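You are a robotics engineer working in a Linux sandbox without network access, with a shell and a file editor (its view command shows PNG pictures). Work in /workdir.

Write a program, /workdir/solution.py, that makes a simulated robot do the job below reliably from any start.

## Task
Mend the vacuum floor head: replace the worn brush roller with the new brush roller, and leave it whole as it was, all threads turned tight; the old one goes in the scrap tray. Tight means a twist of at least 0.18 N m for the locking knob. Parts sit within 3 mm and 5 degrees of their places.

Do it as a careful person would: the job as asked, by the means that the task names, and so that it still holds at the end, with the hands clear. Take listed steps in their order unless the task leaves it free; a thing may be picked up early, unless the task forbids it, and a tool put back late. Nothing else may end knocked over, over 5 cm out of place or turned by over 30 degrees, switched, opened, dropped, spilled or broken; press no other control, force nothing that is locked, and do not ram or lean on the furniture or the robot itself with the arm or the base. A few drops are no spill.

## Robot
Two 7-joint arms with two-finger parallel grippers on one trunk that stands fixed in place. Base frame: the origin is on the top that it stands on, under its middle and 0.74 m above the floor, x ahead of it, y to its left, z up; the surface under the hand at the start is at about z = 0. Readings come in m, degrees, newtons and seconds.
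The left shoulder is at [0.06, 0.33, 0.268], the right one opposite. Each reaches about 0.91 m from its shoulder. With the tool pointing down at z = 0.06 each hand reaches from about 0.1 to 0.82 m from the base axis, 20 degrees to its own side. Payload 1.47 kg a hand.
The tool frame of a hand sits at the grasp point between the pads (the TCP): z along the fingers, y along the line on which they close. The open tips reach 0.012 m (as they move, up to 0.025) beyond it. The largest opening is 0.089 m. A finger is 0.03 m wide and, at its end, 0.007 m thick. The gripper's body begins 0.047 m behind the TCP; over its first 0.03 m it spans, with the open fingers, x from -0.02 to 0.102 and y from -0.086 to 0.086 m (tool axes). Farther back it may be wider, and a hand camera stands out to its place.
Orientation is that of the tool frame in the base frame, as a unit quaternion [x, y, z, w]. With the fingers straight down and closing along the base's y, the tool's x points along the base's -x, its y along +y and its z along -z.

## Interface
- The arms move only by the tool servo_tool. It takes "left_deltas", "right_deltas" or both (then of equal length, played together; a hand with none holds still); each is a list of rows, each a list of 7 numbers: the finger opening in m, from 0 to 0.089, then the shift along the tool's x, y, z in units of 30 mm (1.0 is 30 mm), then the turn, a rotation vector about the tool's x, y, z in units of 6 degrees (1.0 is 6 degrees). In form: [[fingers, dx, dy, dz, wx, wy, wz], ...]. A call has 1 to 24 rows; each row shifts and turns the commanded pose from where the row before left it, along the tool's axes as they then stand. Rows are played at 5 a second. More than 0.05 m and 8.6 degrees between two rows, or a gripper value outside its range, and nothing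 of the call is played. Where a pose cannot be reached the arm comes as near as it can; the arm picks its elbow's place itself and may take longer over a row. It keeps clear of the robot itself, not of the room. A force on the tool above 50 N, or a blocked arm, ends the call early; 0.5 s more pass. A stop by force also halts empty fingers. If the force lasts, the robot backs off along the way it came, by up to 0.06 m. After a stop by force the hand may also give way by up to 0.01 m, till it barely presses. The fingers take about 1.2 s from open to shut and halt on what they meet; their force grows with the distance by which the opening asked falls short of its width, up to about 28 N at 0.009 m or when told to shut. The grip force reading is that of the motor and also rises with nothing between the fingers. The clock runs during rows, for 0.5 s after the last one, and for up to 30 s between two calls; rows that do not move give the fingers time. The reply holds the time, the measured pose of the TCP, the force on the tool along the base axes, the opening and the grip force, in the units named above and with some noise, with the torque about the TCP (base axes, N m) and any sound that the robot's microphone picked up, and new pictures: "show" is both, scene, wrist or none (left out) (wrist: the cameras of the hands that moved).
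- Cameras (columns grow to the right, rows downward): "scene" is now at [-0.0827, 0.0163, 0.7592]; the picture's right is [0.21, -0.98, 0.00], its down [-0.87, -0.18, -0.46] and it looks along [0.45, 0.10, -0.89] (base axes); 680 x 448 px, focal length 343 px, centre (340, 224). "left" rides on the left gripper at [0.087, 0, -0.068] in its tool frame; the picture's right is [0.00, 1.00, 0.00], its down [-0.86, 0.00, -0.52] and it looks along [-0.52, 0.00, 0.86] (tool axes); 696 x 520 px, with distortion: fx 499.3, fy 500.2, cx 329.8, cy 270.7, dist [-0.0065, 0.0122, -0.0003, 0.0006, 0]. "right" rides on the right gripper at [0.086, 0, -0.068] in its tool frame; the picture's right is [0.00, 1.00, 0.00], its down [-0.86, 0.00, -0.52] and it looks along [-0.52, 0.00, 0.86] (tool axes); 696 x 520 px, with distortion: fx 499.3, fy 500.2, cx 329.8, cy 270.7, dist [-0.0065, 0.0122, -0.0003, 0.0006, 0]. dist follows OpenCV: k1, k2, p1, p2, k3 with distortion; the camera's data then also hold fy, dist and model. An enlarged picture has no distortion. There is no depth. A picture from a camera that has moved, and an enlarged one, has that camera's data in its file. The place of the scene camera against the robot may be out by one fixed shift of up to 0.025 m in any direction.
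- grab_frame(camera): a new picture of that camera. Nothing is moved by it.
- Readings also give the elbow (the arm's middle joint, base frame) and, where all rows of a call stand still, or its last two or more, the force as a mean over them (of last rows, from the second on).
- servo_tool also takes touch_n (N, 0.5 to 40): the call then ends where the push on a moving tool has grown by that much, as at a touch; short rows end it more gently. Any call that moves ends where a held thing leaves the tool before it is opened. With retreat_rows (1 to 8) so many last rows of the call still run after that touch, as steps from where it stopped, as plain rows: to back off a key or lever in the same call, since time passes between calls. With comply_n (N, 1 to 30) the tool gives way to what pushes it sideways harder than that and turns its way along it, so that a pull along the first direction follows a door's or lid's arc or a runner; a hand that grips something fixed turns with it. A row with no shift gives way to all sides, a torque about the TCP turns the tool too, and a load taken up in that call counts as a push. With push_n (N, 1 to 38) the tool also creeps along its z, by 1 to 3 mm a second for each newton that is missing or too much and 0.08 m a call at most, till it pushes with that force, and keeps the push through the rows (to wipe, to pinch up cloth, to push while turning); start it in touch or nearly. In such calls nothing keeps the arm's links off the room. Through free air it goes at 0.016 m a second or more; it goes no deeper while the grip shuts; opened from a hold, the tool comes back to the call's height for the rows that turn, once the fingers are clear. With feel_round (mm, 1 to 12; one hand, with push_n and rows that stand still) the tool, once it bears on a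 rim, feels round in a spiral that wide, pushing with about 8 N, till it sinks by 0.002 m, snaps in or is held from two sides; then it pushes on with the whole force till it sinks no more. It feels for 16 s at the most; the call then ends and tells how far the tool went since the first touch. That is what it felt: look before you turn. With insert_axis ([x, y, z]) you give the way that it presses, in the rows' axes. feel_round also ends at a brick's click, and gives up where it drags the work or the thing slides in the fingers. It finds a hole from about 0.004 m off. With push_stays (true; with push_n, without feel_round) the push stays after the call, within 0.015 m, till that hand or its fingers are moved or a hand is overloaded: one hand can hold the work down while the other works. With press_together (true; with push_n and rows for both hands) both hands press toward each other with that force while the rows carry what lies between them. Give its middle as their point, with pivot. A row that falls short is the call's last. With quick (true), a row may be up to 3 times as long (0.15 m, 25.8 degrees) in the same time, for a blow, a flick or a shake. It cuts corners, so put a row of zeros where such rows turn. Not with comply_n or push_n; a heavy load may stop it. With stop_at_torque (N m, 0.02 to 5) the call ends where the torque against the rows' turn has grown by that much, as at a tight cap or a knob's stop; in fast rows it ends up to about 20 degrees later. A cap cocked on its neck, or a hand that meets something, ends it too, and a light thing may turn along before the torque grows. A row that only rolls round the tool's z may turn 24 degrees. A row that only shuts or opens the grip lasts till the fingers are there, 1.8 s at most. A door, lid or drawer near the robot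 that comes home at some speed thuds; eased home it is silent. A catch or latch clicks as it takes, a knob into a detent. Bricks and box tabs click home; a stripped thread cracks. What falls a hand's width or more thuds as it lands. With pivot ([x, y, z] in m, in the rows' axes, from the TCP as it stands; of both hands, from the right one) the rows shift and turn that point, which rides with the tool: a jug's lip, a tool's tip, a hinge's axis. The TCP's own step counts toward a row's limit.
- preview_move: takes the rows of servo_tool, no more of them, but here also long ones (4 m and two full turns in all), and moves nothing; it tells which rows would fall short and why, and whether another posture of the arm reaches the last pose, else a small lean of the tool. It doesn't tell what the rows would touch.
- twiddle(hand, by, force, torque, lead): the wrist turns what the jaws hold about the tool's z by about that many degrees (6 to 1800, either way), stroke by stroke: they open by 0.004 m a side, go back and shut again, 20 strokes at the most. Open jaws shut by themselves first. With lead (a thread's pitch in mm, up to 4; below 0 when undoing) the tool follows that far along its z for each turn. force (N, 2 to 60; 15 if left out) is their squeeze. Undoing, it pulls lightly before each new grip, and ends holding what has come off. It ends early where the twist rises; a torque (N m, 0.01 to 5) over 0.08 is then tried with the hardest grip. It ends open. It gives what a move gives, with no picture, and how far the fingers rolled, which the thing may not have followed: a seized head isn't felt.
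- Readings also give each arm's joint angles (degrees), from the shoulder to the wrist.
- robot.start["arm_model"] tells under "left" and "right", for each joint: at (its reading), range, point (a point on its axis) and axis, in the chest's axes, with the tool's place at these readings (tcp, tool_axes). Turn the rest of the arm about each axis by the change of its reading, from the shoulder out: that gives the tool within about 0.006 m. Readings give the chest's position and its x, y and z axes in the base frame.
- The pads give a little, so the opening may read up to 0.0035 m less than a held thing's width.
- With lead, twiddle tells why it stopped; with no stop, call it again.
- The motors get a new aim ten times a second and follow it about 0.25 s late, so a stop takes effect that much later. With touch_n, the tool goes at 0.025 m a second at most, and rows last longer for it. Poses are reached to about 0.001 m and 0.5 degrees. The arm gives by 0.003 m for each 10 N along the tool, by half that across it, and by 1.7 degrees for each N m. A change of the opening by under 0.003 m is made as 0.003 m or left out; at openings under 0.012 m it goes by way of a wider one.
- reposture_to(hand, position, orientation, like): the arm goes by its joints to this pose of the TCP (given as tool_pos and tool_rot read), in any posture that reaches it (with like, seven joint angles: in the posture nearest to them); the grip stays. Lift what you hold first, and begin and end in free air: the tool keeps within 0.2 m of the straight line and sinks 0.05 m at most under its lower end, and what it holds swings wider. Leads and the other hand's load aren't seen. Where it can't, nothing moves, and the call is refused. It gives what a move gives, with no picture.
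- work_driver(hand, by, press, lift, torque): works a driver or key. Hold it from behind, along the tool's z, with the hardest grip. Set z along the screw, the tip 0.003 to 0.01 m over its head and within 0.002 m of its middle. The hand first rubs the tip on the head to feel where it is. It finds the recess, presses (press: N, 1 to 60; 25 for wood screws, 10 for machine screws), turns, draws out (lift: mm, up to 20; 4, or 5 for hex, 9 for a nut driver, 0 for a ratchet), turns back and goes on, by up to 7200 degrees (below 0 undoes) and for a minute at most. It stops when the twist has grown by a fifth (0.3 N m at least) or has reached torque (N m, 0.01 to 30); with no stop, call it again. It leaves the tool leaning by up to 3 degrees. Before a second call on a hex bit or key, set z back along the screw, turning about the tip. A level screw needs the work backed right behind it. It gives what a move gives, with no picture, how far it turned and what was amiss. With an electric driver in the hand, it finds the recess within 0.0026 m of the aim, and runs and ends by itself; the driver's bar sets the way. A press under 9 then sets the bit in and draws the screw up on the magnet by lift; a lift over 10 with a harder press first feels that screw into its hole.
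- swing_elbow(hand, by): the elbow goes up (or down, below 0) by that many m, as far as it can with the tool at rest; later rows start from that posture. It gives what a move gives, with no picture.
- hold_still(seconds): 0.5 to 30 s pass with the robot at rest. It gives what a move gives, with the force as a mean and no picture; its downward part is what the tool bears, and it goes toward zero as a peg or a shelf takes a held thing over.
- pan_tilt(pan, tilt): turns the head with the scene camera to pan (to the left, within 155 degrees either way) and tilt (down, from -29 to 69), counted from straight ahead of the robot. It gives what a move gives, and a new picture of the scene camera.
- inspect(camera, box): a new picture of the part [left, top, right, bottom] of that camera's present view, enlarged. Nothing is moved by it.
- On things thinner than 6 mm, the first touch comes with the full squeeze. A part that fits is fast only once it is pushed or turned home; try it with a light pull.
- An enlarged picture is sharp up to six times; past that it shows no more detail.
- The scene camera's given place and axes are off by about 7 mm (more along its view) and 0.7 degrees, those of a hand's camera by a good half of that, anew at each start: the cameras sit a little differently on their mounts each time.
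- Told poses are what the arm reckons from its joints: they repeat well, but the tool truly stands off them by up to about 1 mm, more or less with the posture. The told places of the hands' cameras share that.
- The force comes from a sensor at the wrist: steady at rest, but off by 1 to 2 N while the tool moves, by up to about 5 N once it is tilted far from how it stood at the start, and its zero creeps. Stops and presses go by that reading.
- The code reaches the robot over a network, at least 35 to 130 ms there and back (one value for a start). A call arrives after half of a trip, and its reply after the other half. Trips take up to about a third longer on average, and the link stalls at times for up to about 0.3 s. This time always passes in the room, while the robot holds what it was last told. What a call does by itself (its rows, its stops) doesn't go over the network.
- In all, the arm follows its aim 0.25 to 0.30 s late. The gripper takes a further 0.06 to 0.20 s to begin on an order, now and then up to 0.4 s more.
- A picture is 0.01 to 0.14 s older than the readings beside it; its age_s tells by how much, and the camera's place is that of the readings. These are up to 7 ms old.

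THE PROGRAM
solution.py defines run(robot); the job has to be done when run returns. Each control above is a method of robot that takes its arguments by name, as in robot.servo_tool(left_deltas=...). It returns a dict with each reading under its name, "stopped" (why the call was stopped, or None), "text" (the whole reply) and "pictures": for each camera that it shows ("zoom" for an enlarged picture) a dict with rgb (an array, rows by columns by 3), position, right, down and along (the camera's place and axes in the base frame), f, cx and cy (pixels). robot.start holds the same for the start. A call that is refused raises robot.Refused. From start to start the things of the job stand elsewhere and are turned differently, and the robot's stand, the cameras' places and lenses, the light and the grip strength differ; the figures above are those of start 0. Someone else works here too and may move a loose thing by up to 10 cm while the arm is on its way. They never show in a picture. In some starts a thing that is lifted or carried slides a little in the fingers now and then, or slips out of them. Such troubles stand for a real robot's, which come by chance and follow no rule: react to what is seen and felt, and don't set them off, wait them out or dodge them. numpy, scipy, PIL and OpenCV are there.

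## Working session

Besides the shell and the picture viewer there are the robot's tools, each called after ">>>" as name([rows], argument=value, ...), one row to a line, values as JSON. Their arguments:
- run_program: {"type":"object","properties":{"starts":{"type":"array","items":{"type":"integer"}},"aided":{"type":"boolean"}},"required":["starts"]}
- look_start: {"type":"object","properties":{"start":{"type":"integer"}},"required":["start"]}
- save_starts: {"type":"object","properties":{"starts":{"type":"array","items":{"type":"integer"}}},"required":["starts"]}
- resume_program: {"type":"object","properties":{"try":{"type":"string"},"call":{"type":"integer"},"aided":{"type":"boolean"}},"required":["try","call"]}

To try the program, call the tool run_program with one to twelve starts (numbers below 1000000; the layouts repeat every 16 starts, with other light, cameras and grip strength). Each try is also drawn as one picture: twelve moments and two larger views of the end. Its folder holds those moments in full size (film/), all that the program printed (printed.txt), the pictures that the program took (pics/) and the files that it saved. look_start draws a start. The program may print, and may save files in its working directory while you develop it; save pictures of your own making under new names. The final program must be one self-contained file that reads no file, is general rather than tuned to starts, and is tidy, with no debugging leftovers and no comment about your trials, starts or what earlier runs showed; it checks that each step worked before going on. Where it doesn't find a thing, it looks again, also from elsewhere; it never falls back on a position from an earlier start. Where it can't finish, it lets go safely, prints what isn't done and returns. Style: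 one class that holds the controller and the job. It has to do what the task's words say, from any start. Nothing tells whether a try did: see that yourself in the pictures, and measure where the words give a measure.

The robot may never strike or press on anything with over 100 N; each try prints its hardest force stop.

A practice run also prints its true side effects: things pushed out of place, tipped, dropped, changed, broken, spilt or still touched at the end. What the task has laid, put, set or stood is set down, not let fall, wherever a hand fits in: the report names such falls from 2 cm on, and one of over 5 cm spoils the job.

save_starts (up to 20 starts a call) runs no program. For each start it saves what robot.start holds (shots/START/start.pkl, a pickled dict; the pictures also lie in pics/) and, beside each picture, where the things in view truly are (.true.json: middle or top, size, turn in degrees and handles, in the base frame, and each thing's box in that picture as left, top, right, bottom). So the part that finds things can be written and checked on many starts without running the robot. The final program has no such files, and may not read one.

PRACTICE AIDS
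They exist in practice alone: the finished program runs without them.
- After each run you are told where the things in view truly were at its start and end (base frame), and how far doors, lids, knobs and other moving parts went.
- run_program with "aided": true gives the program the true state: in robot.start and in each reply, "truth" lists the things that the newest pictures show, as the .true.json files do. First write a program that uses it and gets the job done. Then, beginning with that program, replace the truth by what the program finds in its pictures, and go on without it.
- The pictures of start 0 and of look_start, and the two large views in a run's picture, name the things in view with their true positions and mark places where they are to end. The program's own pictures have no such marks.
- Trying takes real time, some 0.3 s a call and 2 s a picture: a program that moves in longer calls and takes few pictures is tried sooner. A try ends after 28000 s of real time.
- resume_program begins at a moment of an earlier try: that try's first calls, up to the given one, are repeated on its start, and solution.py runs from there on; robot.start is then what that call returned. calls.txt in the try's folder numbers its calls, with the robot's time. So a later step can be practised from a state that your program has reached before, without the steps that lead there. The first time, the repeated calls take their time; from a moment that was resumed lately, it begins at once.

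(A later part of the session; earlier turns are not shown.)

```bash
cd /workdir && wc -l dev/*.py && cat dev/sight.py
```

```text
    56 dev/base.py
    30 dev/bench.py
    85 dev/bundle.py
    71 dev/bundle2.py
    49 dev/dims.py
    15 dev/e1.py
    30 dev/e10.py
    28 dev/e11.py
    22 dev/e2.py
    24 dev/e3.py
    24 dev/e4.py
    20 dev/e5.py
    31 dev/e6.py
    65 dev/e7.py
    23 dev/e8.py
    29 dev/e9.py
     6 dev/ed.py
   681 dev/job.py
    32 dev/kin.py
    78 dev/log.py
    12 dev/model.py
     9 dev/mont.py
    30 dev/ov.py
    31 dev/refit.py
   325 dev/sight.py
     5 dev/state.py
    36 dev/sum.py
    30 dev/t1.py
    19 dev/t2.py
    11 dev/t3.py
    23 dev/tri.py
   173 dev/vis.py
    28 dev/x1.py
    22 dev/x2.py
    26 dev/x3.py
    12 dev/xlib.py
  2191 total
"""Replaces the worn brush roller of a vacuum floor head.

Things are found by fitting models of their shapes to the hand cameras' pictures. Poses are 4 x 4 matrices in the
base frame. A hand's pose has its origin at the TCP, z up along the fingers and x the way its camera looks.
"""
import itertools
from types import SimpleNamespace

import cv2
import numpy as np
from scipy.optimize import least_squares
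from scipy.spatial.transform import Rotation


# ---------------------------------------------------------------------------------------------------- geometry

def frame(x=0.0, y=0.0, z=0.0, yaw=0.0, pitch=0.0, roll=0.0):
    """A pose from m and degrees, or a stack of poses where lists of numbers are given."""
    numbers = np.stack(np.broadcast_arrays(x, y, z, yaw, pitch, roll), -1).astype(float)
    pose = np.zeros((*numbers.shape[:-1], 4, 4)) + np.eye(4)
    pose[..., :3, :3] = Rotation.from_euler("ZYX", numbers[..., 3:], degrees=True).as_matrix()
    pose[..., :3, 3] = numbers[..., :3]
    return pose


def apply(pose, points):
    return points @ pose[..., :3, :3].swapaxes(-1, -2) + pose[..., None, :3, 3]


def relative(base, pose):
    return np.linalg.inv(base) @ pose


def raised(pose, by):
    return frame(z=by) @ pose


def level(pose, height):
    return raised(pose, height - pose[2, 3])


def at_least(pose, height):
    return level(pose, max(height, pose[2, 3]))


def angles(pose):
    """Yaw, pitch and roll in degrees."""
    return Rotation.from_matrix(pose[..., :3, :3]).as_euler("ZYX", degrees=True).T


def apart(a, b):
    """Distance (m) and angle (degrees) between two poses."""
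    step = relative(a, b)
    return np.linalg.norm(step[:3, 3]), np.degrees(Rotation.from_matrix(step[:3, :3]).magnitude())


def wrap(angle):
    return (angle + 180) % 360 - 180


def line(start, end, step, turn=8.0):
    """Poses from start (left out) to end, at most step (m) and turn (degrees) apart."""
    distance, angle = apart(start, end)
    shares = np.linspace(0, 1, int(max(distance / step, angle / turn) * 0.999) + 2)[1:, None]
    change = relative(start, end)
    poses = frame(*(shares * change[:3, 3]).T)
    poses[:, :3, :3] = Rotation.from_rotvec(shares * Rotation.from_matrix(change[:3, :3]).as_rotvec()).as_matrix()
    return list(start @ poses)


def patch(low, high):
    """Points that cover a level rectangle."""
    axes = [np.linspace(a, b, int((b - a) / 0.02) + 2) for a, b in zip(low, high)]
    return np.array(list(itertools.product(*axes, [0.0])))


# ------------------------------------------------------------------------------------------------------ shapes
# A shape is a list of convex solids (colour, corners), the hindmost first. Measures are given in mm.

TABLE, BODY, PLATE, YELLOW, ORANGE, WORN, RED, JOURNAL, STEEL, HIDDEN = range(10)
COLOURS = np.float32([[196, 186, 150], [56, 55, 53], [156, 158, 155], [205, 175, 60], [155, 75, 27], [97, 90, 76],
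                      [155, 57, 52], [140, 140, 140], [130, 130, 124], [40, 40, 40]])
SIDES = (-1, 1)


def block(colour, x, y, z):
    return colour, np.array(list(itertools.product(x, y, z))) / 1000


def drum(colour, axis, span, centre, radius):
    turn = np.linspace(0, 2 * np.pi, 24, endpoint=False)
    ring = np.c_[np.cos(turn), np.sin(turn)] * radius + centre
    return colour, np.vstack([np.insert(ring, axis, end, axis=1) for end in span]) / 1000


def merged(*solids):
    return solids[0][0], np.vstack([corners for _, corners in solids])


def roller(colour):
    return [merged(drum(colour, 0, (-102.5, 102.5), (0, 0), 18), drum(colour, 0, (-103.9, 103.9), (0, 0), 16.6)),
            *(drum(JOURNAL, 0, (103.9 * s, 119 * s), (0, 0), 10) for s in SIDES)]


def placed(shape, pose):
    return [(colour, apply(pose, corners)) for colour, corners in shape]


# The head and its sole plate have their origin on the table between the studs, with x toward the neck.
DECK = (-44, 24.3), (-99, 99)
SHELL = [block(BODY, *DECK, (2, 27.5)), drum(BODY, 0, (44.5, 84.6), (0, 19.1), 14.9),
         drum(PLATE, 0, (24.3, 44.5), (0, 19.1), 17.6), block(BODY, *DECK, (27.5,)),
         *(drum(BODY, 1, (100.4 * s, 115.5 * s), (-4.1, 25.1), 23.7) for s in SIDES),
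         block(BODY, (-109.8, -40.4), (-124.6, 124.6), (1, 28)),
         *(block(BODY, (-106, -44.4), (108.2 * s, 124.7 * s), (1, 38)) for s in SIDES)]
STUDS = [drum(STEEL, 2, (27.5, 44), (0, 50 * s), 2.5) for s in SIDES]
BARS = [((-109.7, -95.2), (-124.7, 124.7)), ((-55, -36.3), (-124.7, 124.7)),
        *(((-109.7, -36.3), (106.1 * s, 124.7 * s)) for s in SIDES)]
SOLE = [block(BODY, (-36, 18), (-75, 75), (28, 32)), block(PLATE, (-36, 18), (-75, 75), (32,)),
        *(block(colour, x, y, z) for colour, z in ((BODY, (38.3, 42)), (PLATE, (42,))) for x, y in BARS)]
KNOB = [drum(YELLOW, 2, (1.2, 12.9), (0, 0), 12.6)]
WORN_ROLLER, NEW_ROLLER = roller(WORN), roller(ORANGE)
TRAY = [merged(block(RED, (-139.3, 139.3), (-35, 35), (3, 30)), block(RED, (-132, 132), (-42.3, 42.3), (3, 30)))]


# ------------------------------------------------------------------------------------------------------ vision

MIX = np.float32([[1 / 3, 2, 0], [1 / 3, -2, 2], [1 / 3, 0, -2]])
CELL = 0.004
CORNER = np.array([-0.1, -0.9])
GRID = CORNER + CELL * np.stack(np.meshgrid(np.arange(225), np.arange(450)), -1)


def features(rgb):
    """Log brightness and two log colour ratios: shading changes only the first."""
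    return np.log(np.float32(rgb) + 16) @ MIX


SHADES = features(COLOURS)


def tip_reach(gap):
    """How far the finger tips stand beyond the TCP at this opening."""
    return np.sqrt(0.055 ** 2 - (gap / 2 - 0.009) ** 2) - 0.0295


def make_view(picture, hand_pose, gap, fix):
    """A picture ready for measuring. fix corrects the camera's told place; hidden marks the fingers and the rim."""
    lens = np.array([[picture["f"], 0, picture["cx"]], [0, picture.get("fy", picture["f"]), picture["cy"]], [0, 0, 1]])
    rgb = cv2.undistort(np.asarray(picture["rgb"]), lens, np.array(picture.get("dist", np.zeros(5)), float))
    told = np.eye(4)
    told[:3] = np.column_stack([picture[key] for key in ("right", "down", "along", "position")])
    view = SimpleNamespace(lens=lens, told=told, fix=fix, rgb=cv2.GaussianBlur(np.float32(rgb), (0, 0), 0.8),
                           hidden=np.ones(rgb.shape[:2], np.uint8))
    view.hidden[4:-4, 4:-4] = 0
    tip, half = -1000 * tip_reach(gap), 500 * gap
    for s in SIDES:
        for _, corners in (block(HIDDEN, (-17, 17), (s * (half - 1.5), s * (half + 10)), (tip - 1.5, tip + 60)),
                           block(HIDDEN, (-17, 17), (s * half, s * (half + 17)), (tip + 18, tip + 60)),
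                           block(HIDDEN, (-12, 12), (s * half, s * (half + 30)), (tip + 40, tip + 60))):
            cv2.fillConvexPoly(view.hidden, cv2.convexHull(np.int32(project(view, apply(hand_pose, corners)))), 1)
    return view


def project(view, points, fix=None):
    camera = view.told @ frame(*(view.fix if fix is None else fix))
    rays = (points - camera[:3, 3]) @ camera[:3, :3] @ view.lens.T
    return rays[..., :2] / np.maximum(rays[..., 2:], 0.01)


def sample(image, pixels, mode=cv2.INTER_LINEAR):
    return cv2.remap(image, np.float32(pixels), None, mode, borderMode=cv2.BORDER_REPLICATE)


def paint(shape, to_pixels, size):
    """Draws a shape: gives an image of colour numbers and each solid's outline as numbers of its corners."""
    labels, outlines = np.zeros(size, np.uint8), []
    for colour, corners in shape:
        pixels = np.float32(np.clip(to_pixels(corners), -3000, 3000))
        outlines.append(cv2.convexHull(pixels, returnPoints=False)[:, 0])
        cv2.fillConvexPoly(labels, np.int32(np.round(pixels[outlines[-1]] * 16)), colour, shift=4)
    return labels, outlines


def outline(view, shape, pose, behind, before):
    """The visible outline of a shape: its points, their normals in the picture, the colour step across them, and
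    where a shine may turn that step round."""
    camera = relative(pose, view.told)[0, 3]  # a journal is in front of its roller when seen from beyond that end
    shape = sorted(shape, key=lambda solid: (solid[0] == JOURNAL) * (camera / solid[1][0, 0] - 1 if solid[0] == JOURNAL else 0))
    cover = [(HIDDEN, corners) for _, corners in before]
    labels, hulls = paint([*behind, *placed(shape, pose), *cover], lambda p: project(view, p), view.hidden.shape)
    labels[view.hidden > 0] = HIDDEN
    a, b, colour = map(np.concatenate, zip(*((corners[hull], corners[np.roll(hull, -1)], np.full(len(hull), colour))
                                             for (colour, corners), hull in zip(shape, hulls[len(behind):]))))
    along = project(view, apply(pose, b)) - project(view, apply(pose, a))
    length = np.linalg.norm(along, axis=1) + 1e-9
    count = np.clip(np.round(length / 6), 1, 150).astype(int)
    edge = np.repeat(np.arange(len(a)), count)
    share = (np.arange(len(edge)) - np.repeat(np.cumsum(count) - count, count) + 0.5) / count[edge]
    points = a[edge] + (b - a)[edge] * share[:, None]
    normals = (along[:, ::-1] * (1, -1) / length[:, None])[edge]
    across = project(view, apply(pose, points)) + normals * np.array([-2, 2, 4])[:, None, None]
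    inner, outer, farther = sample(labels, across, cv2.INTER_NEAREST)
    step = SHADES[inner] - SHADES[outer]
    keep = (inner == colour[edge]) & (outer == farther) & (outer < STEEL) & (np.linalg.norm(step, axis=1) > 0.3)
    keep &= (inner != BODY) | (points[:, 2] > 0.012)  # lower down, the dark body merges with its shadow
    keep &= (inner != JOURNAL) | (outer != TABLE)     # and a journal mirrors the table
    shiny = np.isin(inner, (WORN, JOURNAL)) & np.isin(outer, (BODY, PLATE, WORN))
    return points[keep], normals[keep], step[keep], shiny[keep]


def find_edges(view, shape, pose, behind, before, reach):
    """Pairs the outline's points with picture edges of the right colours within reach (pixels).
    Gives the points, their normals, the edges' pixels and which of them were found."""
    points, normals, step, shiny = outline(view, shape, pose, behind, before)
    if not len(points):
        return points, normals, normals, np.zeros(0, bool)
    pixels = project(view, apply(pose, points))
    step[np.linalg.norm(step[:, 1:], axis=1) > 1.2 * abs(step[:, 0]), 0] = 0
    offsets = np.arange(-reach - 4, reach + 5)
    across = pixels[:, None] + normals[:, None] * offsets[:, None]
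    seen = sum(sample(view.rgb, across + normals[:, None, ::-1] * (t, -t)) for t in (-2, 0, 2)) / 3 + 16
    profile = np.einsum("nsc,nc->ns", seen / seen.mean(1, keepdims=True) @ MIX, step / (step ** 2).sum(1)[:, None])
    slope, rise = profile[:, 2:-4] - profile[:, 4:-2], profile[:, :-8] - profile[:, 8:]
    sign = np.where(shiny[:, None], np.sign(slope), 1)
    slope, rise = slope * sign, rise * sign[:, 1:-1]
    peak = (slope[:, 1:-1] >= slope[:, :-2]) & (slope[:, 1:-1] > slope[:, 2:])
    merit = peak * np.minimum(slope[:, 1:-1], np.minimum(rise, 0.6)) * (1 - 0.5 * (offsets[4:-4] / reach) ** 2)
    best = merit.argmax(1)
    low, top, high = (slope[np.arange(len(best)), best + i] for i in range(3))
    shift = offsets[4:-4][best] + np.clip((high - low) / (4 * top - 2 * low - 2 * high + 1e-9), -0.5, 0.5)
    return points, normals, pixels + normals * shift[:, None], merit.max(1) > 0.08


def fit(views, shape, start, slack, behind=(), before=(), reaches=(14, 7, 4), calibrate=False):
    """Moves a shape onto the edges in the views; slack tells how free it is along and about its own axes.
    With calibrate the camera's fix is fitted too. Gives the pose and the match: the share of the outline that
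    lies on edges, taken along whichever of the shape's level axes is borne out less."""
    scale = np.r_[slack, np.array([0.005, 0.005, 0.008, 0.6, 0.6, 0.6]) * calibrate]
    state, free = np.r_[np.zeros(6), views[0].fix], scale > 0

    def errors(numbers):
        pose, fix = start @ frame(*numbers[:6]), numbers[6:] if calibrate else None
        return np.concatenate([((project(view, apply(pose, points), fix) - pixels) * normals).sum(1)
                               for view, (points, normals, pixels, _) in zip(views, edges)])

    def misfit(x):
        state[free] = x * scale[free]
        return np.r_[errors(state)[found], 0.5 * x]

    for reach in reaches:
        edges = [find_edges(view, shape, start @ frame(*state[:6]), behind, before, reach) for view in views]
        found = np.concatenate([edge[3] for edge in edges])
        if found.sum() < 12:
            return start, 0.0
        misfit(least_squares(misfit, state[free] / scale[free], loss="cauchy", f_scale=reach / 4, max_nfev=15).x)
        if calibrate:
            views[0].fix[:] = state[6:]
    left = errors(state)
    weights = [(errors(state + 0.001 * np.eye(12)[axis]) - left) ** 2 for axis in (0, 1)]
    return start @ frame(*state[:6]), min(w[found & (abs(left) < 2.5)].sum() / (w.sum() + 1) for w in weights)


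def split_table(view):
    """Which pixels show bare table (the large, smooth, beige regions), and each pixel's colour against the table's."""
    colours = features(cv2.GaussianBlur(view.rgb, (0, 0), 1.3))
    change = np.linalg.norm(np.dstack(np.gradient(colours * np.float32([1, 0.6, 0.6]), axis=(0, 1))), axis=2)
    smooth = np.uint8((change < 0.006 + 2 * np.median(change)) & (view.hidden == 0))
    count, regions, stats, _ = cv2.connectedComponentsWithStats(cv2.erode(smooth, np.ones((5, 5))), connectivity=4)
    area = stats[:, cv2.CC_STAT_AREA] * (np.arange(count) > 0)
    mean = np.stack([np.bincount(regions.ravel(), colours[..., c].ravel()) for c in range(3)], 1) / stats[:, -1:]
    main = np.argmax(area * np.clip(mean[:, 2], 0.01, 0.6) * (mean[:, 1] < 0.5))
    alike = (area > 8000) & (abs(mean - mean[main]) < (0.9, 0.15, 0.15)).all(1)
    table = alike[regions] & (abs(colours - mean[main])[..., 1:] < 0.3).all(2)
    sums = cv2.blur(cv2.blur(np.dstack([colours, np.ones_like(change)]) * table[..., None], (101, 101)), (101, 101))
    local = (sums[..., :3] + 0.01 * mean[main]) / (sums[..., 3:] + 0.01)
    return cv2.dilate(np.uint8(table), np.ones((7, 7))), np.float32(colours - local)


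def from_above(view, image, height):
    """An image of the view laid on the grid at that height, and which cells the view shows."""
    pixels = project(view, np.insert(GRID, 2, height, axis=2))
    return sample(image, pixels), sample(view.hidden, pixels, cv2.INTER_NEAREST) == 0


def read_map(cells, points):
    column, row = np.moveaxis(np.int32(np.clip((points[..., :2] - CORNER) / CELL + 0.5, 0, (224, 449))), -1, 0)
    return cells[row, column]


def mark(cells, points, pose, value):
    cv2.fillConvexPoly(cells, cv2.convexHull(np.int32((apply(pose, points)[:, :2] - CORNER) / CELL + 0.5)), value)


def distance_map(free):
    return cv2.distanceTransform(np.uint8(free), cv2.DIST_L2, 5) * CELL


def candidates(views, shape, height, allowed):
    """Level poses at which the colours in the views look most like the shape, with its origin at that height."""
    corners = np.vstack([corners for _, corners in shape])
    colours = [colour for colour in np.unique(paint(shape, lambda p: p[:, :2] / CELL + 50, (101, 101))[0]) if 0 < colour < JOURNAL]
    usual = SHADES[colours] - SHADES[TABLE]
    likeness, seen = np.zeros((*GRID.shape[:2], len(colours)), np.float32), 0
    for view in views:
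        table, contrast = split_table(view)
        top, shown = from_above(view, np.dstack([contrast, table]), height + 0.8 * corners[:, 2].max())
        spreads = np.array([0.35, 0.15, 0.15]) + 0.25 * abs(usual) * (0, 1, 1)
        like = np.exp(-0.5 * (((top[..., None, :3] - usual) / spreads) ** 2).sum(-1))
        likeness += like * (1 - top[..., 3:]) * shown[..., None]
        seen = seen + shown
    likeness /= np.maximum(seen, 1)[..., None]
    size = int(np.linalg.norm(corners[:, :2], axis=1).max() / CELL) + 5
    yaws, scores = np.arange(0, 360 if size > 10 else 1, 6), []
    for yaw in yaws:
        labels, _ = paint(placed(shape, frame(yaw=yaw)), lambda p: p[:, :2] / CELL + size, (2 * size + 1,) * 2)
        ring = (cv2.dilate(labels, np.ones((7, 7))) > 0) & (cv2.dilate(labels, np.ones((3, 3))) == 0)
        scores.append(sum(cv2.filter2D(likeness[..., i], -1, np.float32(
            (labels == colour) / max((labels == colour).sum(), 1) - 0.7 * ring / ring.sum())) for i, colour in enumerate(colours)))
    score, best = np.max(scores, 0) * allowed / len(colours), np.argmax(scores, 0)
    for _ in range(3):
        cell = np.unravel_index(score.argmax(), score.shape)
        if score[cell] > 0.08:
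            yield frame(*GRID[cell], height, yaws[best[cell]])
        score[np.linalg.norm(GRID - GRID[cell], axis=2) < 0.03] = 0
```

```bash
cd /workdir && sed -n 1,345p dev/job.py
```

```text
# --------------------------------------------------------------------------------------------------- the robot

FLIP = np.diag([-1.0, 1.0, -1.0, 1.0])      # between a hand's pose and the robot's tool frame
SIDE = {"left": 1, "right": -1}
SHOULDER = {hand: np.array([0.06, 0.33 * side]) for hand, side in SIDE.items()}
REST = {hand: frame(0.39, 0.47 * side, 0.42, 180, 20) for hand, side in SIDE.items()}
WRIST = 0.247                               # from the TCP up to the wrist
HAND = patch((-0.11, -0.07), (0.03, 0.07))  # the gripper's body and its camera, from above
OPEN = 0.089
CARRY, HOVER = 0.10, 0.17                   # heights of the TCP on its way, with and without a load
STROKE = 144                                # the wrist turns a knob from this far on one side to the other
LEAD = 0.001 / 360                          # the studs' thread, m a degree
UNTHREADED = 0.0063                         # a knob's height over its seat when it only rests on the thread
TIGHT = 0.27                                # N m
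GIVE = 0.0004                               # the arm's give along the tool, m a newton
FLAT, LOOSE = (0.02, 0.02, 0, 10, 0, 0), (0.02, 0.02, 0.01, 10, 10, 10)
FOUND = 0.33                                # the least match of a fit that is believed


class FloorHeadRepair:
    """One hand works at a time. A step that goes wrong raises RuntimeError; it is then tried again from wherever
    the things have got to."""

    def __init__(self, robot):
        self.robot, self.reading = robot, robot.start
        self.hand, self.aim, self.opening, self.held = None, None, OPEN, None
        self.unloaded = self.untwisted = 0.0
        self.fix = {hand: np.zeros(6) for hand in SIDE}
        self.bare, self.headroom = np.ones((2, *GRID.shape[:2]))
        self.blocked = []

        self.head = self.thing("floor head", SHELL)
        self.tray = self.thing("scrap tray", TRAY)
        self.plate = self.thing("sole plate", SOLE, seat=frame(), lying=-0.028, width=0.012, opening=0.032,
                                grips=frame(x=-0.012, z=0.060, yaw=[0, 180]))
        self.knobs = [self.thing(f"{name} locking knob", KNOB, seat=frame(y=0.05 * s, z=0.032), width=0.025,
                                 opening=0.038, grips=frame(z=[0.0305]), turns=range(0, 360, 15))
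                      for name, s in zip(("first", "second"), SIDES)]
        self.worn, self.new = (
            self.thing(f"{name} brush roller", shape, seat=frame(x=-0.075, z=0.026, yaw=90), lying=0.018,
                       width=0.036, opening=0.044, grips=frame(x=[-0.045, -0.07], z=0.0165), turns=(0, 180),
                       rolls=(0, -9, 9, -16, 16), slack=LOOSE)
            for name, shape in (("worn", WORN_ROLLER), ("new", NEW_ROLLER)))
        self.new.mounted = False
        self.things = [self.head, self.tray, self.worn, self.new, self.plate, *self.knobs]

    @staticmethod
    def thing(name, shape, **traits):
        """seat: its place on the head. lying: its origin's height on the table. grips: hand poses in its own frame.
        turns, rolls: angles at which it is the same. in_hand: its pose in the hand. lost: its pose is a guess."""
        corners = np.vstack([corners for _, corners in shape])
        usual = dict(name=name, shape=shape, cover=patch(corners.min(0)[:2], corners.max(0)[:2]), seat=None, lying=0.0,
                     turns=(0,), rolls=(0,), slack=FLAT, pose=None, in_hand=None, lost=False, mounted="seat" in traits)
        return SimpleNamespace(**{**usual, **traits})

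    # ------------------------------------------------------------------------------------------------- the job

    def run(self):
        steps = [("find the head, the new roller and the tray", self.find_all, None),
                 *((f"calibrate the {hand} camera", self.calibrate, hand) for hand in SIDE),
                 *((f"take off the {knob.name}", self.take_off, knob) for knob in self.knobs),
                 ("take off the sole plate", self.take_off, self.plate),
                 ("put the worn roller in the scrap tray", self.scrap, self.worn),
                 ("lay the new roller in its seats", self.seat_roller, self.new),
                 ("put the sole plate back", self.seat_plate, self.plate)]
        for knob in self.knobs:
            steps += [(f"set the {knob.name} on its stud", self.start_thread, knob),
                      (f"turn the {knob.name} tight", self.tighten, knob)]
        while steps and self.attempt(*steps[0]):
            steps.pop(0)
        self.attempt("move the hands clear", self.use, None)
        print("Not done: " + "; ".join(name for name, *_ in steps) if steps else "The floor head is mended.")

    def attempt(self, name, step, thing, tries=7):
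        for _ in range(tries):
            try:
                step(thing)
                return True
            except (RuntimeError, self.robot.Refused) as trouble:
                print(f"While trying to {name}: {trouble}")
                self.let_go()
        return False

    def find_all(self, _):
        views = self.survey()
        for thing in (self.head, self.new, self.tray):
            if not self.search(views, thing):
                raise RuntimeError(f"the {thing.name} is not to be seen")
        self.map_table(views)

    def take_off(self, part):
        self.use(self.best_hand(self.head, part))
        self.pick(part)
        if part.mounted and part.shape is KNOB:
            self.unscrew(part)
        self.lift(part)
        self.park(part)

    def scrap(self, part):
        self.fetch(part, self.tray)
        goal = self.hover(part, self.tray, frame(z=0.022))
        if self.lower(goal, 0.03) > 0.008:
            raise RuntimeError("the roller is caught on the tray's rim")
        self.release(part.opening)
        self.confirm(part, self.tray, frame(z=0.022), (0.025, 0.025, 0))

    def seat_roller(self, part):
        self.fetch(part, self.head)
        if self.lower(self.hover(part, self.head, part.seat), 0.03) > 0.010:
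            raise RuntimeError("the roller doesn't go into its seats")
        self.release(part.opening)
        self.confirm(part, self.head, part.seat, (0.004, 0.004, 0.005))
        part.mounted = True

    def seat_plate(self, part):
        self.fetch(part, self.head)
        goal = self.hover(part, self.head, part.seat)
        if self.lower(goal, 0.025) > 0.003 and self.feel_for_hole(goal) > 0.004:
            raise RuntimeError("the plate doesn't find its studs")
        self.release(part.opening)
        self.confirm(part, self.head, part.seat, (0.002, 0.002, 0.0025))
        part.mounted = True

    # ------------------------------------------------------------------------------------------------- threads

    def unscrew(self, knob):
        """Turns the gripped knob until a light pull finds it free."""
        stud, turned, tight = self.aim[:3, 3].copy(), 0, True
        for _ in range(14):
            if tight:
                for force in (12, 13, 14):
                    self.bear(-20, force)
                self.ease()
            start = self.twist()
            tight = tight and self.turn(-24, 6) or self.turn(-STROKE - self.twist(), 24)
            turned += start - self.twist()
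            if not tight and not self.is_threaded():
                return
            self.regrip(knob, stud + (0, 0, min(turned * LEAD, UNTHREADED)), STROKE)
        raise RuntimeError("it doesn't come off its stud")

    def start_thread(self, knob):
        """Sets the knob on its stud and keeps hold of it until it has taken the thread."""
        self.fetch(knob, self.head)
        goal = self.hover(knob, self.head, raised(knob.seat, UNTHREADED))
        if self.lower(goal, 0.022) > 0.002 and self.feel_for_hole(goal) > 0.004:
            raise RuntimeError("it doesn't find its stud")
        self.bear(0, 4)
        self.turn(STROKE - self.twist(), 12)
        self.bear(0, 0)
        if not self.is_threaded():
            raise RuntimeError("it doesn't take the thread")
        knob.mounted = True
        self.release(knob.opening)

    def tighten(self, knob):
        """Runs the knob down on the plate and twists it tight."""
        self.use(self.best_hand(self.head))
        self.pick(knob, -STROKE)
        stud = self.aim[:3, 3].copy()
        for _ in range(14):
            if self.turn(STROKE - self.twist(), 12):
                if self.twist() > STROKE - 60:
                    self.regrip(knob, stud, 0)
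                if self.twist_tight():
                    break
            self.regrip(knob, stud, -STROKE)
        else:
            raise RuntimeError("it doesn't get tight")
        self.release(knob.opening)
        self.confirm(knob, self.head, knob.seat, (0, 0, 0.002))

    def twist_tight(self):
        """Turns on in small steps and tells whether two of them took the full torque."""
        torques = [0.0, 0.0]
        while sorted(torques)[-2] < TIGHT and len(torques) < 24:
            self.bear(3, 10 + len(torques) / 2)
            torques.append(self.read("moment")[2] - self.untwisted)
        self.ease()
        return sorted(torques)[-2] >= TIGHT

    def along_thread(self, start, angle, step):
        """Poses that turn the hand with the knob, clockwise from above if angle is positive."""
        turns = np.linspace(0, angle, int(abs(angle) / step * 0.999) + 2)[1:]
        return list(start @ frame(z=-turns * LEAD, yaw=-turns))

    def turn(self, angle, step):
        """Turns a knob that runs freely. Tells whether it has come up against something."""
        return self.follow(self.along_thread(self.aim, angle, step), stop_at_torque=0.1)

    def bear(self, angle, force):
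        """Turns slowly while pressing on the knob with that force, which keeps the head from turning along."""
        pressed = raised(self.aim, GIVE * np.clip(self.read("contact_force")[2] - self.unloaded - force, -14, 2))
        self.follow([pressed] + self.along_thread(pressed, angle, 4))

    def ease(self):
        self.follow([level(self.aim, self.pose()[2, 3])] * 2)

    def is_threaded(self):
        """Pulls lightly on the knob."""
        start = self.aim
        stopped = self.follow(line(start, raised(start, 0.005), 0.001), touch_n=2.5)
        if stopped or self.read("contact_force")[2] < self.unloaded - 1.5:
            self.follow([start])
            return True
        return False

    def regrip(self, knob, place, twist):
        """Lets go of the knob, turns the wrist back to that twist and grips again with the TCP at that place."""
        self.set_opening(0.036)
        start, back = frame(*place, angles(self.aim)[0]), twist - self.twist()
        self.follow([start, *start @ frame(yaw=-np.linspace(0, back, int(abs(back) / 23.9) + 2)[1:])])
        self.move(self.aim, within=0.001)
        self.grip(knob)

    def twist(self):
        """The last joint's angle, counted clockwise from above."""
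        return -SIDE[self.hand] * self.read("joint angles")[6]

    # ------------------------------------------------------------------------------------ picking and placing

    def fetch(self, part, base):
        """Takes the part up in a hand that can bring it to base, by way of the table if neither hand reaches both."""
        hand = self.best_hand(part, base)
        if self.stretch(hand, part) > 0.3:
            self.use(self.best_hand(part))
            self.pick(part)
            self.lift(part)
            self.park(part, near=(part.pose[:2, 3] + base.pose[:2, 3]) / 2)
            hand = self.best_hand(part, base)
        self.use(hand)
        if base.lost:
            self.seek(base)
        self.pick(part)
        self.lift(part)

    def pick(self, part, twist=STROKE):
        """Closes the fingers on the part, looking again at each stage of the way in case it has been moved.
        A knob on its stud is gripped with the wrist at that twist."""
        base = self.head if part.mounted else part
        if base.lost:
            self.seek(base)
        symmetry, grip = self.choose_grip(part, twist)
        self.set_opening(OPEN, wait=False)
        self.travel(self.vantage(self.place_of(part) @ symmetry @ grip, HOVER + 0.02), tidy=True)
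        self.track(base, self.look(), FLAT)
        self.set_opening(part.opening, wait=False)
        self.move(raised(self.place_of(part) @ symmetry @ grip, 0.05))
        self.track(base, self.look(), base.slack)
        goal = self.place_of(part) @ symmetry @ grip
        short = self.lower(goal, 0.03, beyond=0)
        if short > 0.006:
            self.blocked.append(goal[:2, 3])
            raise RuntimeError(f"the fingers meet something beside the {part.name}")
        if short > 0.001:
            self.move(raised(self.aim, 0.001))
        self.track(base, self.look(), base.slack)
        self.unloaded, self.untwisted = self.read("mean force")[2], self.read("moment")[2]
        part.in_hand = relative(self.pose(), self.place_of(part) @ symmetry)
        if apart(part.in_hand, np.linalg.inv(grip))[0] > 0.003 + short:
            raise RuntimeError(f"the {part.name} has been moved")
        self.grip(part)
        _, pitch, roll = angles(part.in_hand)
        part.in_hand = frame(part.in_hand[0, 3], 0, part.in_hand[2, 3], -angles(grip)[0], pitch, roll)

    def choose_grip(self, part, twist):
        """The way of taking the part that suits the arm best and keeps the hand and fingers off other things."""
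        place = self.place_of(part)
        if part.mounted and part.shape is KNOB:
            return frame(yaw=self.heading(place[:2, 3]) - 180 - twist - angles(place)[0]), part.grips[0]
        ways = [(frame(yaw=turn, roll=roll), grip, abs(roll) / 8 + 20 * abs(grip[0, 3]))
                for turn in part.turns for roll in part.rolls[:1 if part.mounted else None] for grip in part.grips]
        poses = np.array([place @ symmetry @ grip for symmetry, grip, _ in ways])
        costs = self.cost(poses) + [extra for *_, extra in ways]
        costs += (read_map(self.bare, apply(poses, patch((-0.015, -0.05), (0.015, 0.05))[[0, 6, -7, -1]])) == 0).mean(1)
        if part is self.plate:
            costs += self.cost(self.head.pose @ np.array([grip for _, grip, _ in ways]))
        return ways[np.argmin(costs)][:2]

    def grip(self, part):
        self.set_opening(0)
        if abs(self.read("finger_gap") - part.width) > 0.004:
            (self.head if part.mounted else part).lost = True
            raise RuntimeError(f"the fingers didn't close on the {part.name}")

    def lift(self, part):
        """Takes the gripped part up, or leaves it where it is if it drags anything along."""
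        start, mounted = self.aim, part.mounted
        part.pose, part.mounted, self.held = self.place_of(part), False, part
        caught = self.follow(line(start, raised(start, 0.025), 0.005), touch_n=4.5)
        if caught or self.read("contact_force")[2] < self.unloaded - 3.5:
            part.mounted, self.held = mounted, None
            self.follow(line(self.aim, start, 0.005), touch_n=8)
            raise RuntimeError(f"the {part.name} is caught")
        self.move(at_least(self.aim, CARRY))

    def hover(self, part, base, seat):
        """Carries the held part over its seat on base and looks at both. Gives the hand's pose that puts it there."""
        goals = base.pose @ seat @ frame(yaw=list(part.turns)) @ np.linalg.inv(part.in_hand)
        best = np.argmin(self.cost(goals) + (part.shape is KNOB) * self.bearing(goals)[2] / 5)
        goal, way = goals[best], frame(yaw=part.turns[best])
        through_window = part is self.plate and part.in_hand[0, 0] > 0
        self.travel(self.vantage(goal, CARRY + 0.02, -0.06 if through_window else 0.04))
        view = self.look()
        if not self.track_held(view):
            raise RuntimeError(f"the {part.name} lies badly in the fingers")
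        self.track(base, view, FLAT)
        goal = base.pose @ seat @ way @ np.linalg.inv(part.in_hand)
        self.move(level(goal, CARRY + 0.01))
        return goal

    def park(self, part, near=None):
        """Sets the held part down on a free spot of the table."""
        near, free = self.pose()[:2, 3] if near is None else near, self.bare.copy()
        for thing in self.things:
            if thing is not part and not thing.mounted:
                mark(free, thing.cover, thing.pose, 0)
        if part.shape is KNOB and self.worn.mounted:
            mark(free, self.plate.cover, self.free_spot(free, self.plate, self.plate.grips[0], self.head.pose[:2, 3]), 0)
        place = self.free_spot(free, part, np.linalg.inv(part.in_hand), near)
        self.travel(level(place @ np.linalg.inv(part.in_hand), CARRY))
        self.track_held(self.look())
        if self.lower(place @ np.linalg.inv(part.in_hand), 0.04, beyond=0.008) > 0.005:
            mark(self.bare, part.cover / 2, place, 0)
            raise RuntimeError("the spot isn't free")
        self.release(part.opening)
        part.pose, part.slack = place, FLAT

    def free_spot(self, free, part, grip, near):
        """The nearest pose on the free cells with room round the part that the arm reaches well with that grip."""
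        room = distance_map(free)
        cells = GRID[::4, ::4][room[::4, ::4] > 0.01]
        poses = np.vstack([frame(*cells.T, part.lying, yaw) for yaw in range(0, 360, 15)])
        margin = read_map(room, apply(poses, part.cover)).min(1) - (0.02 if part.shape is KNOB else 0)
        usable = (margin > 0.006) & (self.strain(poses @ grip) < 8)
        if not usable.any():
            raise RuntimeError(f"there is no room to put the {part.name} down")
        hands = poses[usable] @ grip
        costs = self.cost(hands) + 10 * np.linalg.norm(hands[:, :2, 3] - near, axis=1)
        costs += 150 * np.maximum(0.025 - margin[usable], 0) + abs(wrap(angles(hands)[0] - angles(self.aim)[0])) / 180
        return poses[usable][costs.argmin()]

    def lower(self, goal, guard, beyond=0.003):
```

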